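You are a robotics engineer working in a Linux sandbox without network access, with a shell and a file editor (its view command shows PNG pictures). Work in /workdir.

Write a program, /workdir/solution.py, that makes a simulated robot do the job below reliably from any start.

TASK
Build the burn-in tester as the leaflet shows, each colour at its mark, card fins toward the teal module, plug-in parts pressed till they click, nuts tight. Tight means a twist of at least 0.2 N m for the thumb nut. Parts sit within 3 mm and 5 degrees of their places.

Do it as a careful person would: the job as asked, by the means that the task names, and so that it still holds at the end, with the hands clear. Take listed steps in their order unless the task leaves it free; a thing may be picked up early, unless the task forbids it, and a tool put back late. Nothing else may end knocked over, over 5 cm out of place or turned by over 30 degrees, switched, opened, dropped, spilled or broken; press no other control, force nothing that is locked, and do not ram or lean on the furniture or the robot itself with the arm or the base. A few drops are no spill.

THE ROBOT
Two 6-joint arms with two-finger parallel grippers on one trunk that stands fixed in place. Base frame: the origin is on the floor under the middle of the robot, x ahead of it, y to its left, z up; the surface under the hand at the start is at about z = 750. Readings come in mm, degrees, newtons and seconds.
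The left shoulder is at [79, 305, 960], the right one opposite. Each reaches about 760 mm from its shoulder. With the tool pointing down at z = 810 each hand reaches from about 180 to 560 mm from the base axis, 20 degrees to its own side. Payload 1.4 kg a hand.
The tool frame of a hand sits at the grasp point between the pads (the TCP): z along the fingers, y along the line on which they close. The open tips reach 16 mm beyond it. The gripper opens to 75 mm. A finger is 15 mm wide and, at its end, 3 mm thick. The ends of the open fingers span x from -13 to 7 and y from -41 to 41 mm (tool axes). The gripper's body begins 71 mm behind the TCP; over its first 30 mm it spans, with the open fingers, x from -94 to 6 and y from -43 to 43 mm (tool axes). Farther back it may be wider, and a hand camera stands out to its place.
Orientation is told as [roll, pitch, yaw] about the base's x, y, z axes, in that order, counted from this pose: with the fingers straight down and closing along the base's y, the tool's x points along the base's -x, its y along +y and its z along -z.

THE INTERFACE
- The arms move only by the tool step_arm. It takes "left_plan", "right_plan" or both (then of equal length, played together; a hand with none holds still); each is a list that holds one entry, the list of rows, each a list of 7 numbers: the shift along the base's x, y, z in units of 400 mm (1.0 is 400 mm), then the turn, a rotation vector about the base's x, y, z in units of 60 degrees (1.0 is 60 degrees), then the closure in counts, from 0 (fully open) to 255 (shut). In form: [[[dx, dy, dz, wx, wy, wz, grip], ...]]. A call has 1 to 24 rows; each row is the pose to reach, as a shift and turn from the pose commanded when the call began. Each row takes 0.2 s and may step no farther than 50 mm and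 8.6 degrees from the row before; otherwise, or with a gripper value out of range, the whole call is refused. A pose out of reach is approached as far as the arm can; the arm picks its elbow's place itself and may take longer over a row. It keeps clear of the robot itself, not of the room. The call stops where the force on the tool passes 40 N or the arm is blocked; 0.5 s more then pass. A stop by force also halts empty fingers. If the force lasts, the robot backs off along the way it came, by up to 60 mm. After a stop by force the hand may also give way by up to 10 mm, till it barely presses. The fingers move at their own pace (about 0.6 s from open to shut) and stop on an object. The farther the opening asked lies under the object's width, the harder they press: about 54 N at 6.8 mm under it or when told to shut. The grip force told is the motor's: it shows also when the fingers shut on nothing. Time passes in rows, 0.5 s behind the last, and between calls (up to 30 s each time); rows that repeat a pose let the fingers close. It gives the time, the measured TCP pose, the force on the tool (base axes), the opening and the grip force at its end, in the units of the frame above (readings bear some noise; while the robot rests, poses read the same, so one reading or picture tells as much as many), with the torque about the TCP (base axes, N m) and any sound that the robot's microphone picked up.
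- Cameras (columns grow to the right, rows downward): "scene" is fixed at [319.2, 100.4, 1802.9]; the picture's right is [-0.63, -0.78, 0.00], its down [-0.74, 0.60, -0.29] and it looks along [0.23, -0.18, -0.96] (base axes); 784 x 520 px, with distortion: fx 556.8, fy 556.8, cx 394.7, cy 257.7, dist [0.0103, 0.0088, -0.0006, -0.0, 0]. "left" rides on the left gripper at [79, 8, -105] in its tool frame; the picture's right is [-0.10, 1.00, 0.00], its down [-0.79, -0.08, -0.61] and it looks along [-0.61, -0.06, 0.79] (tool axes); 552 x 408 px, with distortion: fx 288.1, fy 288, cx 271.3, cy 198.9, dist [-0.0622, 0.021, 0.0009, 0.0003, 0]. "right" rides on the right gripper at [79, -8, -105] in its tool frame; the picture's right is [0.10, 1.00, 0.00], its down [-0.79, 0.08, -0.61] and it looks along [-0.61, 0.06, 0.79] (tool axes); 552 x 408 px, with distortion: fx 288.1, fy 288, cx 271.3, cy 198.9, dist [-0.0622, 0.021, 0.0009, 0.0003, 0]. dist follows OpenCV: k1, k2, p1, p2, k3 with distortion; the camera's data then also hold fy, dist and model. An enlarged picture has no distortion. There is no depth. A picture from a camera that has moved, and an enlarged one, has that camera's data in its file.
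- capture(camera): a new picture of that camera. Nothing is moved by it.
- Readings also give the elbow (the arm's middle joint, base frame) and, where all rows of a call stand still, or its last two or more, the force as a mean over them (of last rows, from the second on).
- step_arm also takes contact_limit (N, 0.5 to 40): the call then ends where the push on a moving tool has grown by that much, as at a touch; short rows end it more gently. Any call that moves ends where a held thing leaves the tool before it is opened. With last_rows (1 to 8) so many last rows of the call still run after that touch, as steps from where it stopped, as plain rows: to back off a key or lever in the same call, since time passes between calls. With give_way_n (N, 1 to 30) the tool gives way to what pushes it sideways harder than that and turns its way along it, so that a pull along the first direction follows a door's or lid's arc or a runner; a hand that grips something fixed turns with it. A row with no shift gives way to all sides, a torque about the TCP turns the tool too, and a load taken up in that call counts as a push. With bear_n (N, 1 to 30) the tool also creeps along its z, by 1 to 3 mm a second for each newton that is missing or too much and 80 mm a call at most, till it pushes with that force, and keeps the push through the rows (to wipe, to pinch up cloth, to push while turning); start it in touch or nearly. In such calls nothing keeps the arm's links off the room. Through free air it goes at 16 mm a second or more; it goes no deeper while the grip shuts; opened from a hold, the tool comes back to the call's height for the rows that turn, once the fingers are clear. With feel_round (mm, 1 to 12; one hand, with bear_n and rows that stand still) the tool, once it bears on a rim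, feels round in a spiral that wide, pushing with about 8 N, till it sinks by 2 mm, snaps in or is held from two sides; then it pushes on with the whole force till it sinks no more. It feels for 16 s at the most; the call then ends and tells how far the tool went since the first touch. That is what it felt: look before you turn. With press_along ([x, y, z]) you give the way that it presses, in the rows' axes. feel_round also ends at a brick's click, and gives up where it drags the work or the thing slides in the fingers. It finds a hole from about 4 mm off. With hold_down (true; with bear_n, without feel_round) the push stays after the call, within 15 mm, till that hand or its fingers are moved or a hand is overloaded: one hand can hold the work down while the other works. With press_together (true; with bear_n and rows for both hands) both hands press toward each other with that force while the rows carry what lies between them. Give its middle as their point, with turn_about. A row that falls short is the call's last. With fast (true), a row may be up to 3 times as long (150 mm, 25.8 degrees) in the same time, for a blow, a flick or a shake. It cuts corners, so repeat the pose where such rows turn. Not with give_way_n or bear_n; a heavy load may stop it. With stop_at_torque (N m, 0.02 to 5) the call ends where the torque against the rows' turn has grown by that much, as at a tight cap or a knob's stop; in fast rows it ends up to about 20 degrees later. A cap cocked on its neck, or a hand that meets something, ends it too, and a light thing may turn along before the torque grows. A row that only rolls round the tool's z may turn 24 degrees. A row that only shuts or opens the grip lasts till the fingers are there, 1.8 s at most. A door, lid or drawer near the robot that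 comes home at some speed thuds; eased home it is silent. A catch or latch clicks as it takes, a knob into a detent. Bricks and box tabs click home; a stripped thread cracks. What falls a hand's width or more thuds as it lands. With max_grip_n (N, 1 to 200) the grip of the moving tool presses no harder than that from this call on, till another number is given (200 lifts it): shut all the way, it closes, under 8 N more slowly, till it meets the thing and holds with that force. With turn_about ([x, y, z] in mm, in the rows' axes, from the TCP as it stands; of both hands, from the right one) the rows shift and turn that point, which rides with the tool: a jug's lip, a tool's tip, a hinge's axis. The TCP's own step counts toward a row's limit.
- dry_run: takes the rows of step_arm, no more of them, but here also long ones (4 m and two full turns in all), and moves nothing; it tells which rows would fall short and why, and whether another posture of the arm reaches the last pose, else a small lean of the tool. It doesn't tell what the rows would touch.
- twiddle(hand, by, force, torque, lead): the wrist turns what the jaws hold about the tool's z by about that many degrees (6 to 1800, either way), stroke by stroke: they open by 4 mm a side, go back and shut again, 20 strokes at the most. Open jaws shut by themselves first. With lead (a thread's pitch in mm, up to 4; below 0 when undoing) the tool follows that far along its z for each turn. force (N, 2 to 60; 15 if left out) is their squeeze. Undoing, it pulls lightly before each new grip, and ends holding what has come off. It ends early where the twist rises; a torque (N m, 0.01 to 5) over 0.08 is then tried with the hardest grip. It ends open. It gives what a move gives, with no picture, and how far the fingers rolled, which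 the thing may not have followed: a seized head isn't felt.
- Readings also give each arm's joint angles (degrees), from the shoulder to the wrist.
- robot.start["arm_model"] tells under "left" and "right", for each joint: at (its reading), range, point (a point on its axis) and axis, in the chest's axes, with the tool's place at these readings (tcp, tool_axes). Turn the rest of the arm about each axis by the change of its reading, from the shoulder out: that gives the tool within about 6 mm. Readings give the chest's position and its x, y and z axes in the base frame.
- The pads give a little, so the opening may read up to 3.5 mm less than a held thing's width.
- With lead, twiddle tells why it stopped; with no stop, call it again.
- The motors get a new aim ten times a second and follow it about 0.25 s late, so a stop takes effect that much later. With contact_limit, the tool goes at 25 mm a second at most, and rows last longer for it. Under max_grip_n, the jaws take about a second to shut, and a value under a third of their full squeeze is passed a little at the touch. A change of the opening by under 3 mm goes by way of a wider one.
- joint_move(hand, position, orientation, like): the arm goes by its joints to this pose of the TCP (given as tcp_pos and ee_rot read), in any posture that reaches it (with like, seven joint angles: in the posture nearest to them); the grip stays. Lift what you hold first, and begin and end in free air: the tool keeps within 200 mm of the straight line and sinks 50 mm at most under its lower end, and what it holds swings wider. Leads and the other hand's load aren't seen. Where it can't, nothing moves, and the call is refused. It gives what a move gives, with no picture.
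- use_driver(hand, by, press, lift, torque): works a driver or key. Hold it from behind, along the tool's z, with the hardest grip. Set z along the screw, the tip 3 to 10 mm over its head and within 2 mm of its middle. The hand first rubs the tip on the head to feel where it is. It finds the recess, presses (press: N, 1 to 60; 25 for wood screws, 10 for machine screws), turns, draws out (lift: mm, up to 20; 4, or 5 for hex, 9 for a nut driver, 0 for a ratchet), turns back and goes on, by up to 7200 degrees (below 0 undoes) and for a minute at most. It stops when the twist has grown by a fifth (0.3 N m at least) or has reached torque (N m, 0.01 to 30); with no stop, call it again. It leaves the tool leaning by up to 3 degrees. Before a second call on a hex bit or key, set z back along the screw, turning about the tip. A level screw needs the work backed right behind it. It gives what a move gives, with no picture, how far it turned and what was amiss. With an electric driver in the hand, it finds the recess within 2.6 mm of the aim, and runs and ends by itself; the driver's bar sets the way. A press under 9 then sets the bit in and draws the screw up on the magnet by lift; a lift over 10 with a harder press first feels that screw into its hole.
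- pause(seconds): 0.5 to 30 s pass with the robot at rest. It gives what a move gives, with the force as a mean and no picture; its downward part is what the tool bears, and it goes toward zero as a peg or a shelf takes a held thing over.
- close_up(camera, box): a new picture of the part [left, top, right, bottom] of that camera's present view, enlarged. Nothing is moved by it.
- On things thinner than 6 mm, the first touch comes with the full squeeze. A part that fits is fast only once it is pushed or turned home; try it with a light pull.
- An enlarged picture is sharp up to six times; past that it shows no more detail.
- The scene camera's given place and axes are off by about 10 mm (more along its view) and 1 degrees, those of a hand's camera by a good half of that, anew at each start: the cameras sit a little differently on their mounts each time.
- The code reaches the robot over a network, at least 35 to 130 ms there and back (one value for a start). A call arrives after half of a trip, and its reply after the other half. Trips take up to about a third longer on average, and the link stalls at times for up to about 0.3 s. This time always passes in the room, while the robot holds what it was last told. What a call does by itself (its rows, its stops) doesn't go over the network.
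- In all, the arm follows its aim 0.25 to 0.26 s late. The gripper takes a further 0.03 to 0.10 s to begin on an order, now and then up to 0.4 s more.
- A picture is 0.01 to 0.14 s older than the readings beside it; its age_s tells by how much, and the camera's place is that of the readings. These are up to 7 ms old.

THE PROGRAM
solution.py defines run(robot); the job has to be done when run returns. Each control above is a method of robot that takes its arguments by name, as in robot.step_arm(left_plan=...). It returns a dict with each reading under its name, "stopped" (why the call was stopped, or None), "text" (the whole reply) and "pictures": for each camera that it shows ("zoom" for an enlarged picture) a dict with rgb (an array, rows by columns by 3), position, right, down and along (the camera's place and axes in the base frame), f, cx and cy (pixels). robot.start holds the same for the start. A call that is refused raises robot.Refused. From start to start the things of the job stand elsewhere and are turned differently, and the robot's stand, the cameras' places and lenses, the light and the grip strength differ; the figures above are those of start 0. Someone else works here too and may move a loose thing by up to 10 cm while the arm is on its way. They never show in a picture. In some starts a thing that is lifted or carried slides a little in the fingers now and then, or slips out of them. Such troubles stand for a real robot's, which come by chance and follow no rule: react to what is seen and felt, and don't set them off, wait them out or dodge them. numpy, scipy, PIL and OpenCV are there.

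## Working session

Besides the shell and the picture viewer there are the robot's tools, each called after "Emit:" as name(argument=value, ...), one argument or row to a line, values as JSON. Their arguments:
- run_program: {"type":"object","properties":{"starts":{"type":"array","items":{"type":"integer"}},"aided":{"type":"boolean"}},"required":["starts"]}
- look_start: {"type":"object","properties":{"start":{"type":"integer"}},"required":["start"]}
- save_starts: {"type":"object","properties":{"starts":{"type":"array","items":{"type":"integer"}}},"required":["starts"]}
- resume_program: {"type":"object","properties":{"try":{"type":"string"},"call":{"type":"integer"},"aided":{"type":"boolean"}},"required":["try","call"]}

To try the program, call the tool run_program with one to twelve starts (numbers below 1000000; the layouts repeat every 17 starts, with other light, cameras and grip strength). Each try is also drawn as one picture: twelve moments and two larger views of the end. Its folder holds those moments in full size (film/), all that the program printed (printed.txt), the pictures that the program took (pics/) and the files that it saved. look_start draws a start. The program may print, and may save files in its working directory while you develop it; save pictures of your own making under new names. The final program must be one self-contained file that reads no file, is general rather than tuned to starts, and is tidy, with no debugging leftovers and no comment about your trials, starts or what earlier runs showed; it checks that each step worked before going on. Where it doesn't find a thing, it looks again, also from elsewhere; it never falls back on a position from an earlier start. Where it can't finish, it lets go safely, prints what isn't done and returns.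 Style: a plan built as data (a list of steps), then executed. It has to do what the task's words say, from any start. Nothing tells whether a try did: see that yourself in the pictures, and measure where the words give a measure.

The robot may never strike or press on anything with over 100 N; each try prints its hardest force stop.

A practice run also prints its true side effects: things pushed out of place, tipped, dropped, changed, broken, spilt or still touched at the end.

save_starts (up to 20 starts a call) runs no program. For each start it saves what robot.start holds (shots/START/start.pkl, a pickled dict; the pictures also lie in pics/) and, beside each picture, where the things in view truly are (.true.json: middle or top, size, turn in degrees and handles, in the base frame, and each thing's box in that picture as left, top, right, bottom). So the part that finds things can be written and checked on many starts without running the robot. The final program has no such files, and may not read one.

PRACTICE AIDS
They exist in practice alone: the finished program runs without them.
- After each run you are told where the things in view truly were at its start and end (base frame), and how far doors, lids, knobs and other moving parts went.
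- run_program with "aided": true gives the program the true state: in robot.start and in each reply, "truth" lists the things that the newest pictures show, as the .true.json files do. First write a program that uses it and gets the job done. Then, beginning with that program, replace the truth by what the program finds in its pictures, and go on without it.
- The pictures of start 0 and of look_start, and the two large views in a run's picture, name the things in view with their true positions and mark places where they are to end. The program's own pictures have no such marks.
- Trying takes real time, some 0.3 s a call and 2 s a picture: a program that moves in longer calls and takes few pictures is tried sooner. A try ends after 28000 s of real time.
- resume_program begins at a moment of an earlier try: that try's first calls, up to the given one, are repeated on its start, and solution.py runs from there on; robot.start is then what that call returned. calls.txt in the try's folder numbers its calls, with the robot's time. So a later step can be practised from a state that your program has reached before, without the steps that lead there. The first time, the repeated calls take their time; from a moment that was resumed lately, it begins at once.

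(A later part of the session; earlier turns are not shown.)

```bash
cd /workdir; cat src/j_survey.py src/m_run.py
```

```text
# ---------------------------------------------------------------- finding things on the table

BENCH = np.array([(200, -600), (850, 440)])
LOOKS = {'pcb': 'pcb', 'black': 'dark', 'card': 'dark', 'teal': 'teal', 'grey': 'grey', 'steel': 'grey',
         'blue': 'blue', 'brass': 'brass', **dict.fromkeys(('purple', 'red', 'orange', 'yellow', 'green'), 'gaudy')}
MISTAKEN = {'navy': ('blue', 'dark', 'grey'), 'black': ('grey',), 'post': ('grey',), 'pcb': ('gaudy', 'teal'), 'teal': ('gaudy',),
            'yellow': ('brass',), 'orange': ('brass',), 'brass': ('gaudy',)}  # what else a paint may pass for
FAIR, SURE = 1.9, 2.7  # how well a fallen part has to match to count as found, and to end the search at once


def colour_maps(view):
    """For each way that a thing can look, how much each pixel of the view looks that way."""
    hue, saturation, value = np.moveaxis(cv2.cvtColor(view.smooth / 255, cv2.COLOR_RGB2HSV), 2, 0)

    def ramp(values, zero, one):
        return np.clip((values - zero) / (one - zero), 0, 1)

    def near(wanted, width):
        return ramp(np.abs(wrap(hue - wanted)), 1.5 * width, width)

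    wooden = (near(42, 18) > 0.5) & (saturation > 0.1) & (value > 0.35)
    tint, light = (np.median(channel[wooden]) if wooden.any() else 1.0 for channel in (saturation, value))
    vivid, bright, glare = ramp(saturation, 0.28, 0.45) * ramp(value, 0.1, 0.2), value / light, ramp(value, 0.9, 0.97)
    maps = {'pcb': near(140, 22) * vivid, 'teal': near(180, 13) * vivid, 'blue': near(225, 14) * ramp(saturation, 0.4, 0.55),
            'gaudy': ramp(saturation - near(42, 18) * (tint - 0.1), 0.2, 0.35) * ramp(bright, 0.35, 0.55) * (1 - near(205, 30)),
            'dark': ramp(bright, 0.6, 0.45) * ramp(saturation * bright, 0.22, 0.14),
            'grey': np.maximum(near(215, 50), ramp(saturation, 0.12, 0.06) * (1 - glare))
            * ramp(saturation, 0.38, 0.28) * ramp(bright, 0.35, 0.5),
            'brass': near(42, 12) * ramp(saturation, tint + 0.1, tint + 0.2) * ramp(bright, 1.0, 0.85)}
    maps['wood'] = near(42, 18) * ramp(saturation + 0.05 * glare, 0.04, 0.1) * ramp(bright, 0.45, 0.65) * (1 - maps['brass'])
    return {name: m.astype(np.float32) for name, m in maps.items()}


def paint_over(view, bodies, corner, size):
    """Which paint (1 + its index) covers each pixel of a window of the view."""
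    canvas, solids = np.zeros(size[::-1], np.uint8), []
    ring = np.array([(np.cos(a), np.sin(a), z) for a in np.arange(12) * np.pi / 6 for z in (-1, 1)])
    for shape, place in bodies:
        for lo, hi, axis, paint in zip(shape.lo, shape.hi, shape.axis, shape.paint):
            points = apply(place, (lo + hi) / 2 + (ring if axis == 2 else CUBE) * (hi - lo) / 2)
            solids.append((points[:, 2].max(), paint, points))
    for _, paint, points in sorted(solids, key=lambda solid: solid[0]):
        outline = cv2.convexHull(np.rint(8 * (view.project(points) - corner)).astype(np.int32))
        cv2.fillConvexPoly(canvas, outline, int(paint) + 1, shift=3)
    return canvas


def match_colours(view, maps, bodies, place, slack):
    """Slides the bodies (given in the frame of place) by up to slack mm to where the colours suit them best."""
    placed = [(shape, place @ offset) for shape, offset in bodies]
    pixels = view.project(np.concatenate([apply(p, shape.corners) for shape, p in placed]))
    scale = view.f / norm(place[:3, 3] - view.pose[:3, 3])
    rim, slack = int(6 * scale) + 1, int(slack * scale) + 1
    corner = pixels.min(0).astype(int) - rim
    size = np.minimum(pixels.max(0).astype(int) + rim + 1 - corner, 2 * view.size)
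    canvas = paint_over(view, placed, corner, size)
    halo = cv2.dilate(canvas, np.ones((2 * rim - 1,) * 2, np.uint8)) > 0
    halo &= canvas == 0
    weights = {'wood': 0.4 * halo / max(halo.sum(), 1)}
    for index in np.unique(canvas[canvas > 0]):
        look = LOOKS.get(PAINTS[index - 1])
        if look:
            weights[look] = weights.get(look, 0) + (canvas == index)
    total = sum(np.sqrt(w.sum()) for look, w in weights.items() if look != 'wood') + 1e-6
    score = 0
    for look, weight in weights.items():
        if look != 'wood':
            weight = np.sqrt(weight.sum()) / total * (weight / weight.sum() - 0.5 * halo / max(halo.sum(), 1))
        window = cv2.warpAffine(maps[look], np.c_[np.eye(2), slack - corner], tuple(map(int, size + 2 * slack)))
        score = score + cv2.matchTemplate(window, weight.astype(np.float32), cv2.TM_CCORR)
    _, best, _, spot = cv2.minMaxLoc(score)
    middle = apply(placed[0][1], placed[0][0].middle)
    return best / 1.4, shifted(place, view.on_plane(view.project(middle) + spot - slack, middle[2])[0] - middle)


def seeds(view, maps, thing, count):
    """Places where a patch like the thing stands out most."""
    looks, width, height = thing.cue[:3]
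    scale = view.f / norm(view.pose[:3, 3] - (550, -100, TABLE))
    blur, found = max(0.8, width * scale / 3), []
    image = sum(maps[look] for look in looks or [LOOKS.get(thing.paint, 'grey')])
    image = cv2.GaussianBlur(image, (0, 0), blur) - 0.8 * cv2.blur(image, (int(9 * blur),) * 2)
    for _ in range(count):
        _, peak, _, spot = cv2.minMaxLoc(image)
        if peak > 0.04:
            cv2.circle(image, spot, int(max(width, 25) * scale), 0, -1)
            found.append(view.on_plane(np.array(spot, float), TABLE + height)[0, :2])
    return found


def bench_maps(view):
    """The colour maps of a whole view, without what lies beyond the bench or is bulkier than the kit's things."""
    maps = colour_maps(view)
    area = np.zeros_like(view.blind)
    corners = view.project([(x, y, TABLE) for x in BENCH[:, 0] for y in BENCH[:, 1]])
    cv2.fillConvexPoly(area, cv2.convexHull(np.clip(corners, -9999, 9999).astype(np.int32)), 1)
    radius = 65 * view.f / norm(view.pose[:3, 3] - (550, -100, TABLE))
    foreign = cv2.blur(maps['wood'] + maps['pcb'], (int(radius / 2),) * 2) < 0.5
    cores = cv2.distanceTransform(foreign.astype(np.uint8), cv2.DIST_L2, 5) > radius
    bulky = cv2.distanceTransform(1 - cores.astype(np.uint8), cv2.DIST_L2, 5) < radius + 2
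    return {look: image * (area & ~bulky & (view.blind == 0)) for look, image in maps.items()}


def erase(view, maps, bodies):
    """Takes things that are accounted for out of the maps."""
    covered = cv2.dilate(paint_over(view, bodies, (0, 0), view.size), np.ones((3, 3), np.uint8)) > 0
    for look, image in maps.items():
        image[covered] = 0.7 * (look == 'wood')


def best_matches(view, maps, bodies, places, slack, count=1):
    """Score and pose of the few best matches that are turned clearly otherwise than each other."""
    found = []
    for score, place in sorted((match_colours(view, maps, bodies, place, slack) for place in places), key=itemgetter(0), reverse=True):
        if len(found) < count and all(norm(rotvec(place @ inv(other))) > 30 for _, other in found):
            found.append((score, place))
    return found


def locate(cell, thing, look, view, maps, spread=(2, 2, 1.5, 0.3, 0.3, 3)):
    """The pose of a thing, with what stands in it, at the likeliest spot that a close-up bears out; and that close-up."""
    bodies = [(thing.shape, np.eye(4))] + [(part.shape, part.slot) for part in cell.contents(thing)]
    shape, cue, before = joined(bodies), thing.cue, 0.0 if thing.pose is None else yaw_of(thing.pose)
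    yaws = np.arange(-84, 90, 12) * (thing.kind != 'nut')
    spots = seeds(view, maps, thing, 9) + thing.traces
    options = [best_matches(view, maps, bodies, [flat(*spot, yaw) for yaw in set(yaws)], cue.slack)[0] for spot in spots]
    if thing.pose is not None:
        score, place = match_colours(view, maps, bodies, thing.pose, 8)
        options.append((score + 0.08, place))
    best = 0.0, None
    for rough, spot in sorted(options, key=itemgetter(0), reverse=True)[:3]:
        if rough < 0.3 or best[0] > rough + 0.55:
            break
        close = look(apply(spot, shape.middle + CUBE * ((shape.high - shape.low) / 2 + 25)))
        turns = set(yaws / 3) if max(shape.high) > 65 else set(yaws) | set(yaws + 6 * yaws.any())
        for score, place in best_matches(close, colour_maps(close), bodies, [turned(spot, yaw) for yaw in turns], 12, 3):
            if score < cue.least or score < best[0] - 0.9:
                break
            fit = search_shape([close], shape, place, scatter(spread), good=0.6, tries=5)
            log('  locate', thing.name, rough, score, fit.share, fit.count, between(flat(0, 0), fit.pose))
            keep('locate ' + thing.name, close, bodies=[(shape, fit.pose)])
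            place = turned(fit.pose, 180 * round((before - yaw_of(fit.pose)) / 180))
            best = max(best, (score + fit.share, (place, close)), key=itemgetter(0))
    return best[1] or (None, None)


def best_order(paints, colours):
    """The order of the paints that suits the colours best; colours that are not numbers have no say."""
    def hue(colour):
        return np.divide(colour, np.sum(colour) + 1.0)

    misfit = {paint: np.nan_to_num([norm(hue(COLOURS[paint]) - hue(c)) for c in colours]) for paint in paints}
    return min(permutations(paints), key=lambda order: sum(misfit[paint][k] for k, paint in enumerate(order)))


def sort_contents(cell, holder, view):
    """Tells by their colours which part stands in which of a holder's slots."""
    parts = cell.contents(holder)
    if len({part.paint for part in parts}) > 1:
        slots = [part.slot for part in parts]
        tops = np.array([apply(part.pose, Z * part.shape.high[2]) for part in parts])
        for slot, paint in zip(slots, best_order([part.paint for part in parts], view.colours(tops, []))):
            part = next(part for part in parts if part.paint == paint)
            parts.remove(part)
            part.slot = slot
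        cell.put(holder, holder.pose)


def search(cell, look, things, known):
    """Looks for the things with one camera; gives those that it did not find."""
    view, missing = look(), []
    maps = bench_maps(view)
    keep('whole', view)
    erase(view, maps, [t.body for lead in known for t in (lead, *cell.contents(lead))])
    for thing in things:
        place, close = locate(cell, thing, look, view, maps)
        if place is None:
            missing.append(thing)
            continue
        level = flat(*place[:2, 3], yaw_of(place) * (thing.kind != 'nut'))
        if thing is not cell.chassis:
            cell.put(thing, level)
            sort_contents(cell, thing, close)
        elif norm(between(thing.pose, level) * (1, 1, 0, 0, 0, 2)) > 7:
            cell.put(thing, level)
            cell.loosen_chassis(5, 1.5)
        erase(view, maps, [t.body for t in (thing, *cell.contents(thing))])
    return missing


def lookouts(cell):
    """Moves the arms to one pose after another from which a hand camera overlooks the bench."""
    for x, y, yaw in ((420, 300, 0), (420, 200, 35), (250, 300, 0), (250, 200, 50)):
        for arm, side in ((cell.arms['right'], -1), (cell.arms['left'], 1)):
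            cell.park(arm)
            arm.travel(arm.eased(pose((x, side * y, TABLE + 260), aim(-side * yaw, 0))))
            yield arm


def unexplained(view, maps, bodies):
    """The colour maps, damped wherever the bodies account for a look."""
    canvas = paint_over(view, bodies, (0, 0), view.size)
    rim = np.ones((3 + 2 * int(view.f / norm(view.pose[:3, 3] - (450, 0, TABLE))),) * 2, np.uint8)
    for look, image in maps.items():
        own = np.isin(canvas, [1 + k for k, paint in enumerate(PAINTS) if look in (LOOKS.get(paint), *MISTAKEN.get(paint, ()))])
        image[cv2.dilate(own.astype(np.uint8), rim) > 0] *= 0.35
    return maps


def likely_spots(cell, part, look):
    """Where a fallen part seems to lie in one camera's view, the likeliest spot first."""
    view, known, bodies = look(), cell.bodies(part), [(part.shape, np.eye(4))]
    maps, reach = unexplained(view, bench_maps(view), known), norm(part.shape.high - part.shape.low) / 2
    keep('whole for ' + part.name, view, others=known)

    def matched(view, maps, spot, step, slack):
        places = [flat(*spot, yaw, TABLE + 5) @ lie for lie in part.lies for yaw in range(0, 360, step)]
        score, place = best_matches(view, maps, bodies, places, slack)[0]
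        middle = apply(place, part.shape.middle)
        return score - min(0.25, min(norm(middle[:2] - trace) for trace in part.traces) / 1000), middle

    options = [matched(view, maps, spot, 20, reach) for spot in seeds(view, maps, part, 8) + part.traces]
    found = []
    for _, spot in sorted(options, key=itemgetter(0), reverse=True):
        if len(found) < 4 and all(norm(spot - other) > reach for _, other in found):
            close = look(spot + CUBE * (reach + 60, reach + 60, 0))
            found.append(matched(close, unexplained(close, colour_maps(close), known), spot[:2], 12, 15))
    log(' spots', part.name, *[x for option in found for x in option])
    return [spot for score, spot in sorted(found, key=itemgetter(0), reverse=True) if score > 0.1]


def crossing(views, points):
    """The point nearest to the lines from each view's camera through its point, and how far it is from them."""
    eyes = [view.pose[:3, 3] for view in views]
    across = [np.eye(3) - np.outer(point - eye, point - eye) / norm(point - eye) ** 2 for eye, point in zip(eyes, points)]
    middle = np.linalg.solve(sum(across) + 1e-3 * np.eye(3), sum((a + 1e-3 * np.eye(3) / 2) @ point for a, point in zip(across, points)))
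    return middle, sum(norm(a @ (middle - point)) for a, point in zip(across, points))


def match_anyhow(part, views, spot, known):
    """How well a part that lies anyhow near the spot matches two views, and its pose."""
    shape, reach = part.shape, norm(part.shape.high - part.shape.low) / 2
    maps = [unexplained(view, colour_maps(view), known) for view in views]

    def matched(turn, spot, slack):
        place = pose(spot, turn) @ pose(-shape.middle)
        scores, places = zip(*(match_colours(view, m, [(shape, np.eye(4))], place, slack) for view, m in zip(views, maps)))
        middle, miss = crossing(views, [apply(place, shape.middle) for place in places])
        return sum(scores) - miss / (4 * reach), turn, middle

    turns = [rot(Z * yaw) @ lie[:3, :3] for lie in part.lies for yaw in range(0, 360, 10)]
    turns += list(Rotation.random(400, random_state=0).as_matrix())
    spot = max((matched(turn, spot, 30) for turn in turns[::9]), key=itemgetter(0))[2]
    leaders, rng = [], np.random.default_rng(0)
    for option in sorted((matched(turn, spot, 5 + reach / 3) for turn in turns), key=itemgetter(0), reverse=True):
        turn = part.handiest(pose(turn=option[1]))
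        if all(norm(rotvec(turn @ inv(other))) > 25 for other, _ in leaders):
            leaders.append((turn, option))
        if len(leaders) == 6:
            break
    best = 0.0, None
    for _, option in leaders:
        for spread in np.geomspace(10, 2, 40):
            option = max(option, matched(rot(rng.normal(0, spread, 3)) @ option[1], option[2], 4), key=itemgetter(0))
        score, place = option[0], pose(option[2], option[1]) @ pose(-shape.middle)
        covariance = scatter((2, 2, 2, 4, 4, 4), place, place @ pose(shape.middle))
        fits = [search_shape([view], shape, place, covariance, known, tries=4) for view in views]
        twist = between(fits[0].pose, fits[1].pose)
        middle = crossing(views, [apply(fit.pose, shape.middle) for fit in fits])[0]
        place = pose(middle, rot(twist[3:] / 2) @ fits[0].pose[:3, :3]) @ pose(-shape.middle)
        unsupported = abs(clearance(apply(place, shape.points), known))
        merit = score + fits[0].share + fits[1].share - norm(twist[3:]) / 50 - min(0.5, max(0.0, unsupported - 2) / 10)
        log('  anyhow', part.name, merit, score, fits[0].share, fits[1].share, twist, between(flat(0, 0), place))
        if clearance(apply(place, [part.core]), known) > 0:
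            best = max(best, (merit, place), key=itemgetter(0))
    return best


def examine(cell, part, spot):
    """Looks at a spot from two sides with the nearer hand; gives how well a fallen part matches there, and its pose."""
    arm, views = min(cell.arms.values(), key=lambda arm: norm(spot[:2] - arm.chain.base)), []
    dx, dy = spot[:2] - arm.chain.base
    cell.park(arm)
    arm.opening = OPEN
    for side in (-45, 45):
        turn = aim(np.degrees(np.arctan2(dy, dx)) + side, np.clip((np.hypot(dx, dy) - 420) / 6, 0, 45))
        arm.travel(arm.raised(pose(spot, turn) @ pose(-Z * 140)))
        views.append(arm.look(spot + CUBE * (20 + norm(part.shape.high - part.shape.low)) * (1, 1, 0.3), 6))
        keep('examine ' + part.name, views[-1], arm, spot=spot, others=cell.bodies(part), truth=getattr(cell.robot, 'truth', None))
    return match_anyhow(part, views, spot, cell.bodies(part))


def sight_anyhow(cell, part, look):
    """How well a part that may lie anyhow matches at the likeliest spots of one camera's view, and its pose."""
    best = 0.0, None
    for spot in likely_spots(cell, part, look)[:3]:
        if best[0] < SURE:
            best = max(best, examine(cell, part, spot), key=itemgetter(0))
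    return best[0], best[1] if best[1] is None else part.settled(part.handiest(best[1]))


def rested(shape, place, bodies):
    """The pose in which a flat thing comes to rest on the bodies and the table when it is let down at this place."""
    level, (x, y, _) = flat(*place[:2, 3], yaw_of(place)), shape.high - 1
    underside = np.mgrid[-x:x:9j, -y:y:60j, 0:1].reshape(3, -1).T
    sky = apply(level, Z * 20000)
    rays = (apply(level, underside) - sky) / 20000
    depths = [other.cast(apply(inv(at), sky), rays @ at[:3, :3])[0] for other, at in bodies]
    heights = np.maximum(20000 - np.min(depths, axis=0), 0)
    across, along, height = linprog(Z, -(underside + Z), -heights, bounds=(None, None)).x
    return level @ pose(Z * height, rot(np.degrees(np.arctan((along, -across, 0)))))


def sight_flat(cell, part, look):
    """How well a part that is too long and flat to tumble matches in one camera's view, and its pose."""
    view, known, fits = look(), cell.bodies(part), []
    keep('whole for ' + part.name, view, others=known)
    seen, close = locate(cell, part, look, view, bench_maps(view), (3, 3, 10, 2, 2, 3))
    if seen is None:
        return 0.0, None
    for height in (0, 6, 12, 30, 50, 70):
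        place = pose(close.on_plane(close.project(apply(seen, part.core)), TABLE + height + part.core[2])[0], seen[:3, :3])
        for spread in (2, 1):
            place = rested(part.shape, place, known)
            fit = search_shape([close], part.shape, place, scatter((spread, spread, 0.5, 0.5, 1.5, spread), place), known, tries=2)
            place = fit.pose
        log('  rested', height, fit.merit, between(flat(0, 0), place))
        fits.append(fit)
    best = max(fits, key=lambda fit: fit.merit - 0.5 * (1 - fit.pose[2, 2]))
    return 3 * best.merit, best.pose


def recover(cell, part):
    """Finds a part that has fallen or been upset."""
    if part.pose is not None:
        part.leave(part.pose, lost=True)
    for look in chain([cell.overview], (arm.look for arm in lookouts(cell))):
        merit, place = (sight_flat if part.kind == 'bar' else sight_anyhow)(cell, part, look)
        if merit > FAIR:
            part.pose, part.misses = place, 0
            log(' FOUND', part.name, merit, apply(part.pose, part.shape.middle), part.pose[2, :3])
            return cell.park()
    raise Trouble(f'the {part.name} is nowhere to be seen')


def survey(cell):
    """Finds all that is not in a hand or a holder, with the hand cameras where the scene camera fails."""
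    cell.park()
    free = [thing for thing in cell.things if thing.holder is not cell.chassis and all(thing is not arm.held for arm in cell.arms.values())]
    fallen = [part for part in free if part.misses > (not part.astray)]
    lying = [part for part in free if part.astray and part not in fallen]
    things = [thing for thing in free if thing.holder is None and thing not in fallen + lying]
    missing = search(cell, cell.overview, things, lying)
    poses = lookouts(cell)
    while any(thing.pose is None or thing.grips or cell.contents(thing) for thing in missing):
        arm = next(poses, None)
        if arm is None:
            break
        missing = search(cell, arm.look, missing, [thing for thing in things + lying if thing not in missing])
    for thing in missing:
        if thing.pose is None:
            raise Trouble(f'the {thing.name} is nowhere to be seen')
    for part in fallen:
        recover(cell, part)


def measure_bench(cell):
    """Notes the bench's front edge, and takes its right edge for a wall."""
    view = cell.overview()
    grid = np.moveaxis(np.mgrid[100:800:5, -800:300:5, TABLE:TABLE + 1], 0, -1)[:, :, 0]
    pixels = view.project(grid).astype(np.float32)
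    wood = cv2.remap(colour_maps(view)['wood'] * (view.blind == 0), pixels[..., 0], pixels[..., 1], cv2.INTER_LINEAR) > 0.6
    cell.front, right = grid[np.argmax(wood.mean(1) > 0.15), np.argmax(wood.mean(0) > 0.3), :2]
    cell.walls = [(Shape([box('grey', (0, 1000), (-300, 0), (0, 500))], 100), flat(0, right - 5))]
    cell.arms['right'].wall = right - 5
    log('bench', cell.front, right)


def spot_chassis(cell):
    """The chassis' pose by the scene camera, as far as that camera's place is known."""
    cell.park()
    view = cell.overview()
    seen = locate(cell, cell.chassis, cell.overview, view, bench_maps(view), (6, 6, 12, 0.8, 0.8, 3))[0]
    if seen is None:
        raise Trouble('the chassis is nowhere to be seen')
    return seen


def find_chassis(cell):
    """Finds the chassis, and by it the errors of the arms and the cameras; reads its marks."""
    seen = spot_chassis(cell)
    cell.put(cell.chassis, flat(*seen[:2, 3], yaw_of(seen)))
    cell.loosen_chassis(10, 1)
    colours = {kind: [] for kind in MARKS}
    for arm, side in ((cell.arms['right'], -1), (cell.arms['left'], 1)):
        cell.park(arm)
        sightings = 0
        for x, y, z, yaw, tilt in ((-190, 110, 140, -35, 5), (-130, 20, 130, 10, 25), (-70, 130, 150, -60, 25)):
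            arm.travel(arm.eased(cell.chassis.pose @ pose((x, side * y, z), aim(side * yaw, tilt)), 15))
            if not sightings and not arm.find_fingers():
                continue
            view = arm.look()
            if cell.sight_chassis(arm, view):
                sightings += 1
                for kind, points in MARKS.items():
                    colours[kind].append(view.colours(apply(cell.chassis.pose, points), [cell.chassis.body]))
        if sightings < 2:
            raise Trouble(f'the {arm.side} hand camera does not make out the chassis')
    for kind, samples in colours.items():
        cell.marks[kind] = best_order(KIT_PAINTS[kind], np.ma.median(np.ma.masked_invalid(samples), axis=0).filled(np.nan))
    log('marks', cell.marks)
    cell.chassis.shape = chassis_shape(cell.marks)
    again = spot_chassis(cell)
    if norm(between(seen, again)[:2]) > 6:
        raise Trouble('the chassis has moved')
    cell.scene.pose = cell.chassis.pose @ inv(again) @ cell.scene.pose
    log('chassis', between(flat(0, 0), cell.chassis.pose), between(cell.given_scene, cell.scene.pose))


# ---------------------------------------------------------------- the plan

ATTEMPTS = 7
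Step = namedtuple('Step', 'title action arguments needs_survey', defaults=((), True))


def make_plan():
    plan = [Step('find the chassis and read its marks', find_chassis, (), False),
            Step('find the edges of the bench', measure_bench, (), False),
            Step('find the parts', survey, (), False),
            Step('draw the chassis within reach', draw_near)]
    for kind, seats in SEATS.items():
        for index in reversed(range(len(seats))):
            name = f'{kind} {index + 1} of {len(seats)}'
            plan.append(Step('fit ' + name, fit_part, (kind, index)))
            if kind == 'nut':
                plan.append(Step('tighten ' + name, tighten, (index,)))
    return plan + [Step('take the hands away', Cell.park, (), False)]


def clear_hands(cell):
    """Takes both hands off the work and lays down what they hold, unless it can't stand by itself."""
    for arm in cell.arms.values():
        arm.relax()
        if arm.held:
            arm.move(shifted(arm.pose, Z * 30), stride=7, free=False)
            if not arm.held.loose:
                lay_aside(cell, arm)
        elif norm(between(arm.pose, PARKED[arm.side])[:3]) > 50:
            withdraw(arm, arm.opening or arm.gap + 10)


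def carry_out(cell, step):
    """Does a step, and after trouble looks round and tries it again; true if it got done."""
    for attempt in range(ATTEMPTS):
        try:
            if attempt:
                clear_hands(cell)
                if step.needs_survey:
                    survey(cell)
            step.action(cell, *step.arguments)
            return True
        except (Trouble, cell.robot.Refused) as trouble:
            print(f'{step.title}: {trouble}')
            log('TROUBLE', step.title, trouble)
    return False


def give_up(cell):
    """Lays down what a hand still holds and takes the hands away."""
    try:
        clear_hands(cell)
        for arm in cell.arms.values():
            if arm.held:
                lay_aside(cell, arm)
        cell.park()
    except (Trouble, cell.robot.Refused) as trouble:
        print(f'while taking the hands away: {trouble}')


def run(robot):
    cell, plan = Cell(robot), make_plan()
    for number, step in enumerate(plan):
        if not carry_out(cell, step):
            give_up(cell)
            print('Not done: ' + '; '.join(step.title for step in plan[number:]))
            return
    print('The tester is built.')
```

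```bash
cd /workdir; cat src/c_models.py src/g_parts.py src/h_cell.py
```

```text
# ---------------------------------------------------------------- the kit

PCB, POST_TOP, STUD_TOP = 13.6, 79.6, 99.0
ROW = 26.0 * np.arange(2, -3, -1)
POSTS = ((12.0, 79.0), (12.0, -79.0))
KIT_PAINTS = {'module': ('grey', 'teal'), 'card': ('red', 'yellow', 'green', 'white', 'orange'),
              'fuse': ('purple', 'orange', 'orange', 'purple', 'orange')}
MARKS = {'module': [(-74.5, y, PCB) for y in (106, -106)], 'card': [(-24.8, y, 34.5) for y in ROW],
         'fuse': [(-65.5, y, PCB) for y in ROW]}


def chassis_shape(marks):
    """Origin on the table under the middle, x toward the fan sockets; the marks run from +y to -y."""
    film = (PCB, PCB + 0.05)
    solids = [block('steel', 0, 0, 177, 258, (4, 13)), block('pcb', 0, 0, 172.6, 252, (13, PCB))]
    solids += [box('navy', x, (-64, 64), (PCB, 46.75)) for x in ((-24.7, -21.7), (46.3, 49.3))]
    for side, (x, y), mark in zip((1, -1), POSTS, marks['module']):
        solids += [rod('gold', 2, (end, side * 122, 0), 2.5, film) for end in (-82, 82)]
        solids += frame('black', 58, side * 106, 19, 25, 1.8, (PCB, 19.3))
        solids += frame('black', -45, side * 106, 45, 25, 2, (PCB, 19.1))
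        solids += frame('navy', 71, side * 36, 22.2, 66.8, 2.7, (PCB, 29.5))
        solids += [rod('post', 2, (x, y, 0), 5.5, (PCB, POST_TOP)), rod('steel', 2, (x, y, 0), 2.8, (POST_TOP, STUD_TOP)),
                   block(mark, -74.5, side * 106, 6, 24, film)]
    for tooth in zip([*(ROW + 1.5), -64], [64, *(ROW - 1.5)]):
        solids += [box('navy', x, tooth, (PCB, 48.3)) for x in ((-21.7, -18), (42.3, 46.3))]
    for y, card, fuse in zip(ROW, marks['card'], marks['fuse']):
        solids += frame('black', 12, y, 53.3, 6.5, 2.2, (PCB, 20.7)) + frame('black', -57.7, y, 8.2, 22.1, 2.6, (PCB, 21.2))
        solids += [rod(card, 0, (0, y, 34.5), 6, (-24.75, -24.7)), block(fuse, -65.5, y, 6, 16, film)]
    return Shape(solids)


def module_shape(paint):
    return Shape([block(paint, 0, 0, 52.3, 29.9, (5.9, 25.5)), block('black', 0, 0, 40, 20, (0, 5.9))], 1.5)


def relay_shape():
    return Shape([block('blue', 0, 0, 20.7, 27.9, (5.3, 33.0)), block('black', 0, 0, 14, 20.2, (0, 5.3))], 1.2)


def fan_shape():
    return Shape([block('black', 0, 0, 15, 60, (0, 60))], 1.5)


def card_shape(paint):
    """The fins stand out toward -y."""
    return Shape([block(paint, 0, 0, 47.6, 11.7, (52.7, 64)), block('card', 0, 0, 66, 1.6, (7.5, 53.3)),
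                  block('card', 0, 0, 48, 1.6, (0, 7.5)), box('grey', (-13, 13), (-7, -0.8), (20, 43.4))], 1.5)


def fuse_shape(paint):
    return Shape([block(paint, 0, 0, 5, 18.9, (7.1, 19.2))] + [block('steel', 0, y, 0.8, 5.3, (0, 7.1)) for y in (-4.9, 4.9)], 0.8)


def bar_shape():
    return Shape([block('steel', 0, 0, 22, 180, (0, 9))] + [rod('hole', 2, (0, y, 0), 3.4, (9, 9.05)) for _, y in POSTS], 1.5)


def nut_shape():
    return Shape([rod('brass', 2, (0, 0, 0), 12.55, (4, 14)), rod('brass', 2, (0, 0, 0), 7, (0, 4)),
                  rod('hole', 2, (0, 0, 0), 3.5, (14, 14.05))], 1.0)


def rack_shape():
    return Shape([block('black', 0, 0, 80, 170, (0, 4))]
                 + [s for k in range(-2, 3) for s in frame('black', 0, 32 * k, 73.4, 9, 3, (4, 20))])


def fan_tray_shape():
    return Shape([block('black', 0, 0, 44, 176, (0, 4))] + [s for y in (-48, 48) for s in frame('black', 0, y, 22, 67, 2.7, (4, 15))])


def fuse_strip_shape():
    return Shape([block('black', 0, 0, 30, 180, (0, 3.7))] + [block('black', 0, 36 * k, 8.6, 23, (3.7, 11.2)) for k in range(-2, 3)], 1.5)


def bar_rest_shape():
    return Shape([block('black', 0, 0, 36, 130, (0, 4))] + [block('black', 0, y, 28, 6, (4, 12)) for y in (-50, 50)])


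# ---------------------------------------------------------------- things, grips and seats

PRESSES = (9, 15, 21)  # N, one after the other till a part clicks
TILTS = (0, 6, 12, 18, 21, 24, 30, 35, 40, 44, 48, 51, 54)

# yaw of the closing line from the thing's y, height of the gripped point, width there, spare opening, cost,
# how far the tips reach past the point, and by how much the closing line may slope or stand askew
Grip = namedtuple('Grip', 'yaw height width spare cost depth cants swivels', defaults=(0, 8, (0,), (0,)))

# the colours by which a thing is spotted (None: its own), the width and height of that patch,
# its reach from the thing's middle and how well the colours have to match
Cue = namedtuple('Cue', 'looks width height slack least', defaults=(0.55,))

# entry is how far above its seat a part first meets the chassis, lies are the turns in which it rests on a table,
# rescues are the grips that take it from any side once it has fallen, and twins are the turns that leave it looking the same
UP, SIDE, END, OVER, ROUND = (0, 0, 0), (90, 0, 0), (0, 90, 0), (180, 0, 0), (0, 0, 180)
Kind = namedtuple('Kind', 'cue entry grips lies rescues twins', defaults=(0, (), (), (), [ROUND]))
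KINDS = {
    'chassis': Kind(Cue(['pcb'], 150, 14, 60, 0.4)),
    'card rack': Kind(Cue(['dark'], 60, 20, 70, 0.6)),
    'fan tray': Kind(Cue(['dark'], 45, 30, 70, 0.6)),
    'fuse strip': Kind(Cue(['dark'], 30, 5, 80, 0.6), 0, [Grip(90, 9, 8.6, 14, 0, 4)]),
    'bar rest': Kind(Cue(['dark', 'grey'], 30, 15, 80, 0.6)),
    'module': Kind(Cue(None, 24, 20, 14), 5.5, [Grip(0, 16, 30, 16), Grip(90, 16, 52, 14, 12)],
                   (UP, SIDE, END, OVER), [Grip(0, 16, 30, 16, 30, 5), Grip(90, 16, 52, 14, 30, 5)]),
    'relay': Kind(Cue(None, 24, 28, 14), 5.5, [Grip(0, 22, 28, 16), Grip(90, 22, 21, 16)],
                  (UP, SIDE, END, OVER), [Grip(0, 21, 28, 16, 30, 5), Grip(90, 21, 21, 16, 30, 5)]),
    'fan': Kind(Cue(None, 30, 30, 30), 16, [Grip(0, 50, 60, 13), Grip(0, 57, 60, 13, 14), Grip(90, 50, 15, 16, 15)],
                (UP, END, SIDE), [Grip(0, 46, 60, 13, 30, 4), Grip(90, 44, 15, 16, 30, 4)],
                [(90, 0, 0), (-90, 0, 0), OVER, ROUND, (0, 180, 0), (0, 127.28, 127.28), (0, 127.28, -127.28)]),
    'card': Kind(Cue(['dark'], 40, 10, 40), 25.8, [Grip(0, 58, 11.7, 12), Grip(90, 62.5, 47.6, 12, 40)],
                 ((92, 0, 0), (-84.5, 0, 0), OVER), [Grip(90, 58.5, 47.6, 12, 30, 3), Grip(0, 58.5, 11.7, 12, 30, 4)], []),
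    'fuse': Kind(Cue(None, 10, 5, 14), 7.5, [Grip(90, 21, 5.1, 12), Grip(0, 21, 18.8, 10, 25)],
                 (END, OVER), [Grip(0, 14, 18.8, 10, 30, 1), Grip(90, 14, 5.1, 12, 30, 3)]),
    'bar': Kind(Cue(None, 22, 9, 80), 19.4, [Grip(90, 9.5, 22, 16), Grip(90, 4.5, 23, 7, 0, 6.5, (-21, -19, -16, 16, 19, 21)),
                                             Grip(90, 4.5, 23, 7, 40, 6.5, (-35, -31, -27, -24, 24, 27, 31, 35))],
                (UP,), [Grip(90, 8.5, 22, 14, 20, 4.5, (0,), (0, -15, 15, -25, 25, -35, 35, -45, 45))], [OVER]),
    'nut': Kind(Cue(None, 24, 10, 14), 10.4, [Grip(0, 9, 24.5, 14, 0, 6, (0, -10, 10))],
                (UP, END, OVER), [Grip(0, 8.5, 24.5, 14, 30, 4)], [Z * yaw for yaw in range(3, 360, 3)])}


class Thing:
    """A rigid thing and where it is believed to be; slot is its pose in the frame of its holder, if it has one."""

    def __init__(self, kind, shape, holder=None, slot=(0, 0, 0)):
        self.kind, self.shape, self.pose, self.holder, self.slot = kind, shape, None, holder, pose(slot)
        self.cue, self.entry, self.grips, lies, self.rescues, self.twins = KINDS[kind]
        self.paint, self.strokes, self.misses = PAINTS[shape.paint[0]], 0, 0
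        self.name = f'{self.paint} {kind}' if kind in KIT_PAINTS else kind
        self.turns, self.tilts = (range(0, 180, 15), (0,)) if kind == 'nut' else ((0,), TILTS)
        self.loose = kind in ('card', 'fuse')  # it stands only in a slot, and has some play there
        self.core = (shape.lo[0] + shape.hi[0]) / 2.0
        self.lies = [self.grounded(pose(-rot(lie) @ shape.middle, rot(lie)), 0) for lie in lies]
        self.astray, self.traces = False, []  # whether it may lie anyhow, and where it has been of late

    @property
    def body(self):
        return self.shape, self.pose

    def corners(self, margin=0.0):
        return apply(self.pose, self.shape.middle + CUBE * ((self.shape.high - self.shape.low) / 2 + margin))

    def leave(self, place, lost=False):
        """Notes that the part has left a place; lost says that it may now lie anyhow near there."""
        self.traces = [apply(place, self.shape.middle)[:2], *self.traces[:1]]
        self.pose, self.holder, self.astray, self.misses = None, None, self.astray or lost, int(lost)

    def grounded(self, place, floor=TABLE):
        return shifted(place, Z * (floor - apply(place, self.shape.points)[:, 2].min()))

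    def settled(self, place, within=6.0):
        """The pose without the slight lean that it shows against standing or against one of the lies."""
        up = max((place[:3, :3] @ lie[2, :3] for lie in (np.eye(4), *self.lies)), key=itemgetter(2))
        lean = np.degrees(np.cross(up, Z))
        turn = rot(lean * (norm(lean) < within and up[2] > 0)) @ place[:3, :3]
        return pose(apply(place, self.core) - turn @ self.core, turn)

    def handiest(self, place):
        """Of the poses that look the same, the one that is nearest to a lie and best to grip."""
        def merit(p):
            return 9 * max(p[2, :3] @ lie[2, :3] for lie in self.lies) - abs(p[2, 1]) + 0.3 * abs(p[1, 1]) - 0.1 * p[0, 2]

        return max((place @ self.spun(twin) for twin in (UP, *self.twins)), key=merit)

    def spun(self, turn):
        return pose(self.core, rot(turn)) @ pose(-self.core)


def make_kit():
    """The chassis, the holders and the parts, in the order in which they are looked for."""
    rack, tray = Thing('card rack', rack_shape()), Thing('fan tray', fan_tray_shape())
    strip, rest = Thing('fuse strip', fuse_strip_shape()), Thing('bar rest', bar_rest_shape())
    kit = [Thing('chassis', chassis_shape(KIT_PAINTS)), rack, tray, strip, rest, Thing('bar', bar_shape(), rest, (0, 0, 12))]
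    kit += [Thing('card', card_shape(paint), rack, (0, 64 - 32 * k, 4)) for k, paint in enumerate(KIT_PAINTS['card'])]
    kit += [Thing('fuse', fuse_shape(paint), strip, (0, 72 - 36 * k, 4)) for k, paint in enumerate(KIT_PAINTS['fuse'])]
    kit += [Thing('module', module_shape(paint)) for paint in KIT_PAINTS['module']]
    for y in (48, -48):
        kit += [Thing('fan', fan_shape(), tray, (0, y, 4)), Thing('relay', relay_shape()), Thing('nut', nut_shape())]
    return kit


# the seats of each kind of part in the chassis' frame, from +y to -y, the kinds in the leaflet's order
SEATS = {'module': [(-45, y, PCB) for y in (106, -106)], 'relay': [(58, y, PCB) for y in (106, -106)],
         'fan': [(71, y, PCB) for y in (36, -36)], 'card': [(12, y, PCB + 1.4) for y in ROW],
         'fuse': [(-57.7, y, PCB + 0.4) for y in ROW], 'bar': [(12, 0, POST_TOP)],
         'nut': [(*post, POST_TOP + 9) for post in POSTS]}


# ---------------------------------------------------------------- the two arms, the cameras and the chassis

PARKED = {'left': pose((200, 400, 960), aim(10, 0)), 'right': pose((200, -360, 960), aim(-10, 0))}


class Cell:
    """Keeps the arms' errors and the chassis' place in one Kalman filter, fed by the hand cameras."""

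    def __init__(self, robot):
        self.robot = robot
        self.arms = {side: Arm(robot, side) for side in ('left', 'right')}
        self.things, self.marks, self.walls, self.front = make_kit(), dict(KIT_PAINTS), [], 0.0
        self.chassis = self.things[0]
        self.covariance = np.diag(np.r_[ERROR_SPREAD, ERROR_SPREAD, 15, 15, 1.5] ** 2)
        self.scene = View(robot.start['pictures']['scene'])
        self.given_scene = self.scene.pose

    def of_kind(self, kind):
        return [thing for thing in self.things if thing.kind == kind]

    def contents(self, holder):
        return [thing for thing in self.things if thing.holder is holder]

    def put(self, thing, place):
        """Notes where a thing is, and with it what stands in it."""
        thing.pose = place
        for part in self.contents(thing):
            part.pose = place @ part.slot

    def bodies(self, *left_out):
        return [t.body for t in self.things if t.pose is not None and t not in left_out]

    def obstacles(self, *left_out):
        return self.bodies(*left_out) + self.walls

    def park(self, *working):
        """Takes the arms out of the way, but for the working ones."""
        for side, arm in self.arms.items():
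            if arm not in working and norm(between(arm.pose, PARKED[side])[:3]) > 50:
                arm.travel(PARKED[side])

    def overview(self, points=None, zoom=6.0):
        """A picture from the scene camera, enlarged round the points, with the arms blanked out."""
        view = View(self.robot.capture(camera='scene')['pictures']['scene'] if points is None
                    else enlarge(self.robot, 'scene', self.scene, points, zoom))
        view.pose = self.scene.pose @ inv(self.given_scene) @ view.pose
        view.blank([piece for arm in self.arms.values() for piece in arm.outlines()])
        return view

    def loosen_chassis(self, shift, turn):
        self.covariance[-3:, -3:] += np.diag(np.square([shift, shift, turn]))

    def sight_chassis(self, arm, view):
        """Fits the chassis in a hand picture and updates the filter; the view's pose follows."""
        own = np.arange(24) + 24 * (arm.side == 'right')
        kept = np.ones(len(self.covariance))
        kept[own[SLACK]] = np.exp(-arm.travelled / 120) * (0.8 if arm.travelled > 1 else 1)
        self.covariance *= np.outer(kept, kept)
        self.covariance[own[SLACK], own[SLACK]] += (1 - kept[own[SLACK]] ** 2) * ERROR_SPREAD[SLACK] ** 2
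        arm.errors[SLACK] *= kept[own[SLACK]]
        arm.travelled, view.pose = 0.0, arm.pose @ arm.camera

        others = self.bodies(self.chassis) + ([(arm.held.shape, arm.pose @ arm.in_hand)] if arm.held else [])
        place = self.chassis.pose
        model = np.zeros((6, len(kept)))
        model[:, own], model[[0, 1, 5], [-3, -2, -1]] = -arm.sensitivity(place[:3, 3]), 1
        for slid in (0.0, 8.0):
            covariance = self.covariance + np.diag(np.r_[np.zeros(48), slid, slid, slid / 4] ** 2)
            expected = model @ covariance @ model.T
            fit = search_shape([view], self.chassis.shape, place, expected, others, good=0.7, tries=8)
            if fit.share < 0.55 or fit.count < 80:
                log(arm.side, 'chassis FAILED', fit.share, fit.count, between(place, fit.pose))
                continue
            noise = np.linalg.inv(fit.information + 1e-4 * np.eye(6)) + np.diag(np.square([0.15] * 3 + [0.06] * 3))
            surprise = between(place, fit.pose) @ np.linalg.solve(expected + noise, between(place, fit.pose))
            log(arm.side, 'chassis', fit.share, fit.count, between(place, fit.pose), surprise)
            if surprise < (80 if slid else 30):
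                break
        else:
            return False
        self.covariance = covariance
        seen = inv(view.pose) @ fit.pose
        start, change = (np.r_[self.arms['left'].errors, self.arms['right'].errors, place[:2, 3], yaw_of(place)],
                         np.zeros(len(kept)))
        for _ in range(3):
            model[:, own] = -arm.sensitivity(self.chassis.pose[:3, 3])
            gain = self.covariance @ model.T @ np.linalg.inv(model @ self.covariance @ model.T + noise)
            change = gain @ (between(self.chassis.pose, view.pose @ seen) + model @ change)
            state = start + change
            self.arms['left'].errors, self.arms['right'].errors = state[:24], state[24:48]
            self.put(self.chassis, flat(*state[48:]))
            view.pose = arm.pose @ arm.camera
        self.covariance -= gain @ model @ self.covariance
        self.covariance = (self.covariance + self.covariance.T) / 2
        return True
```

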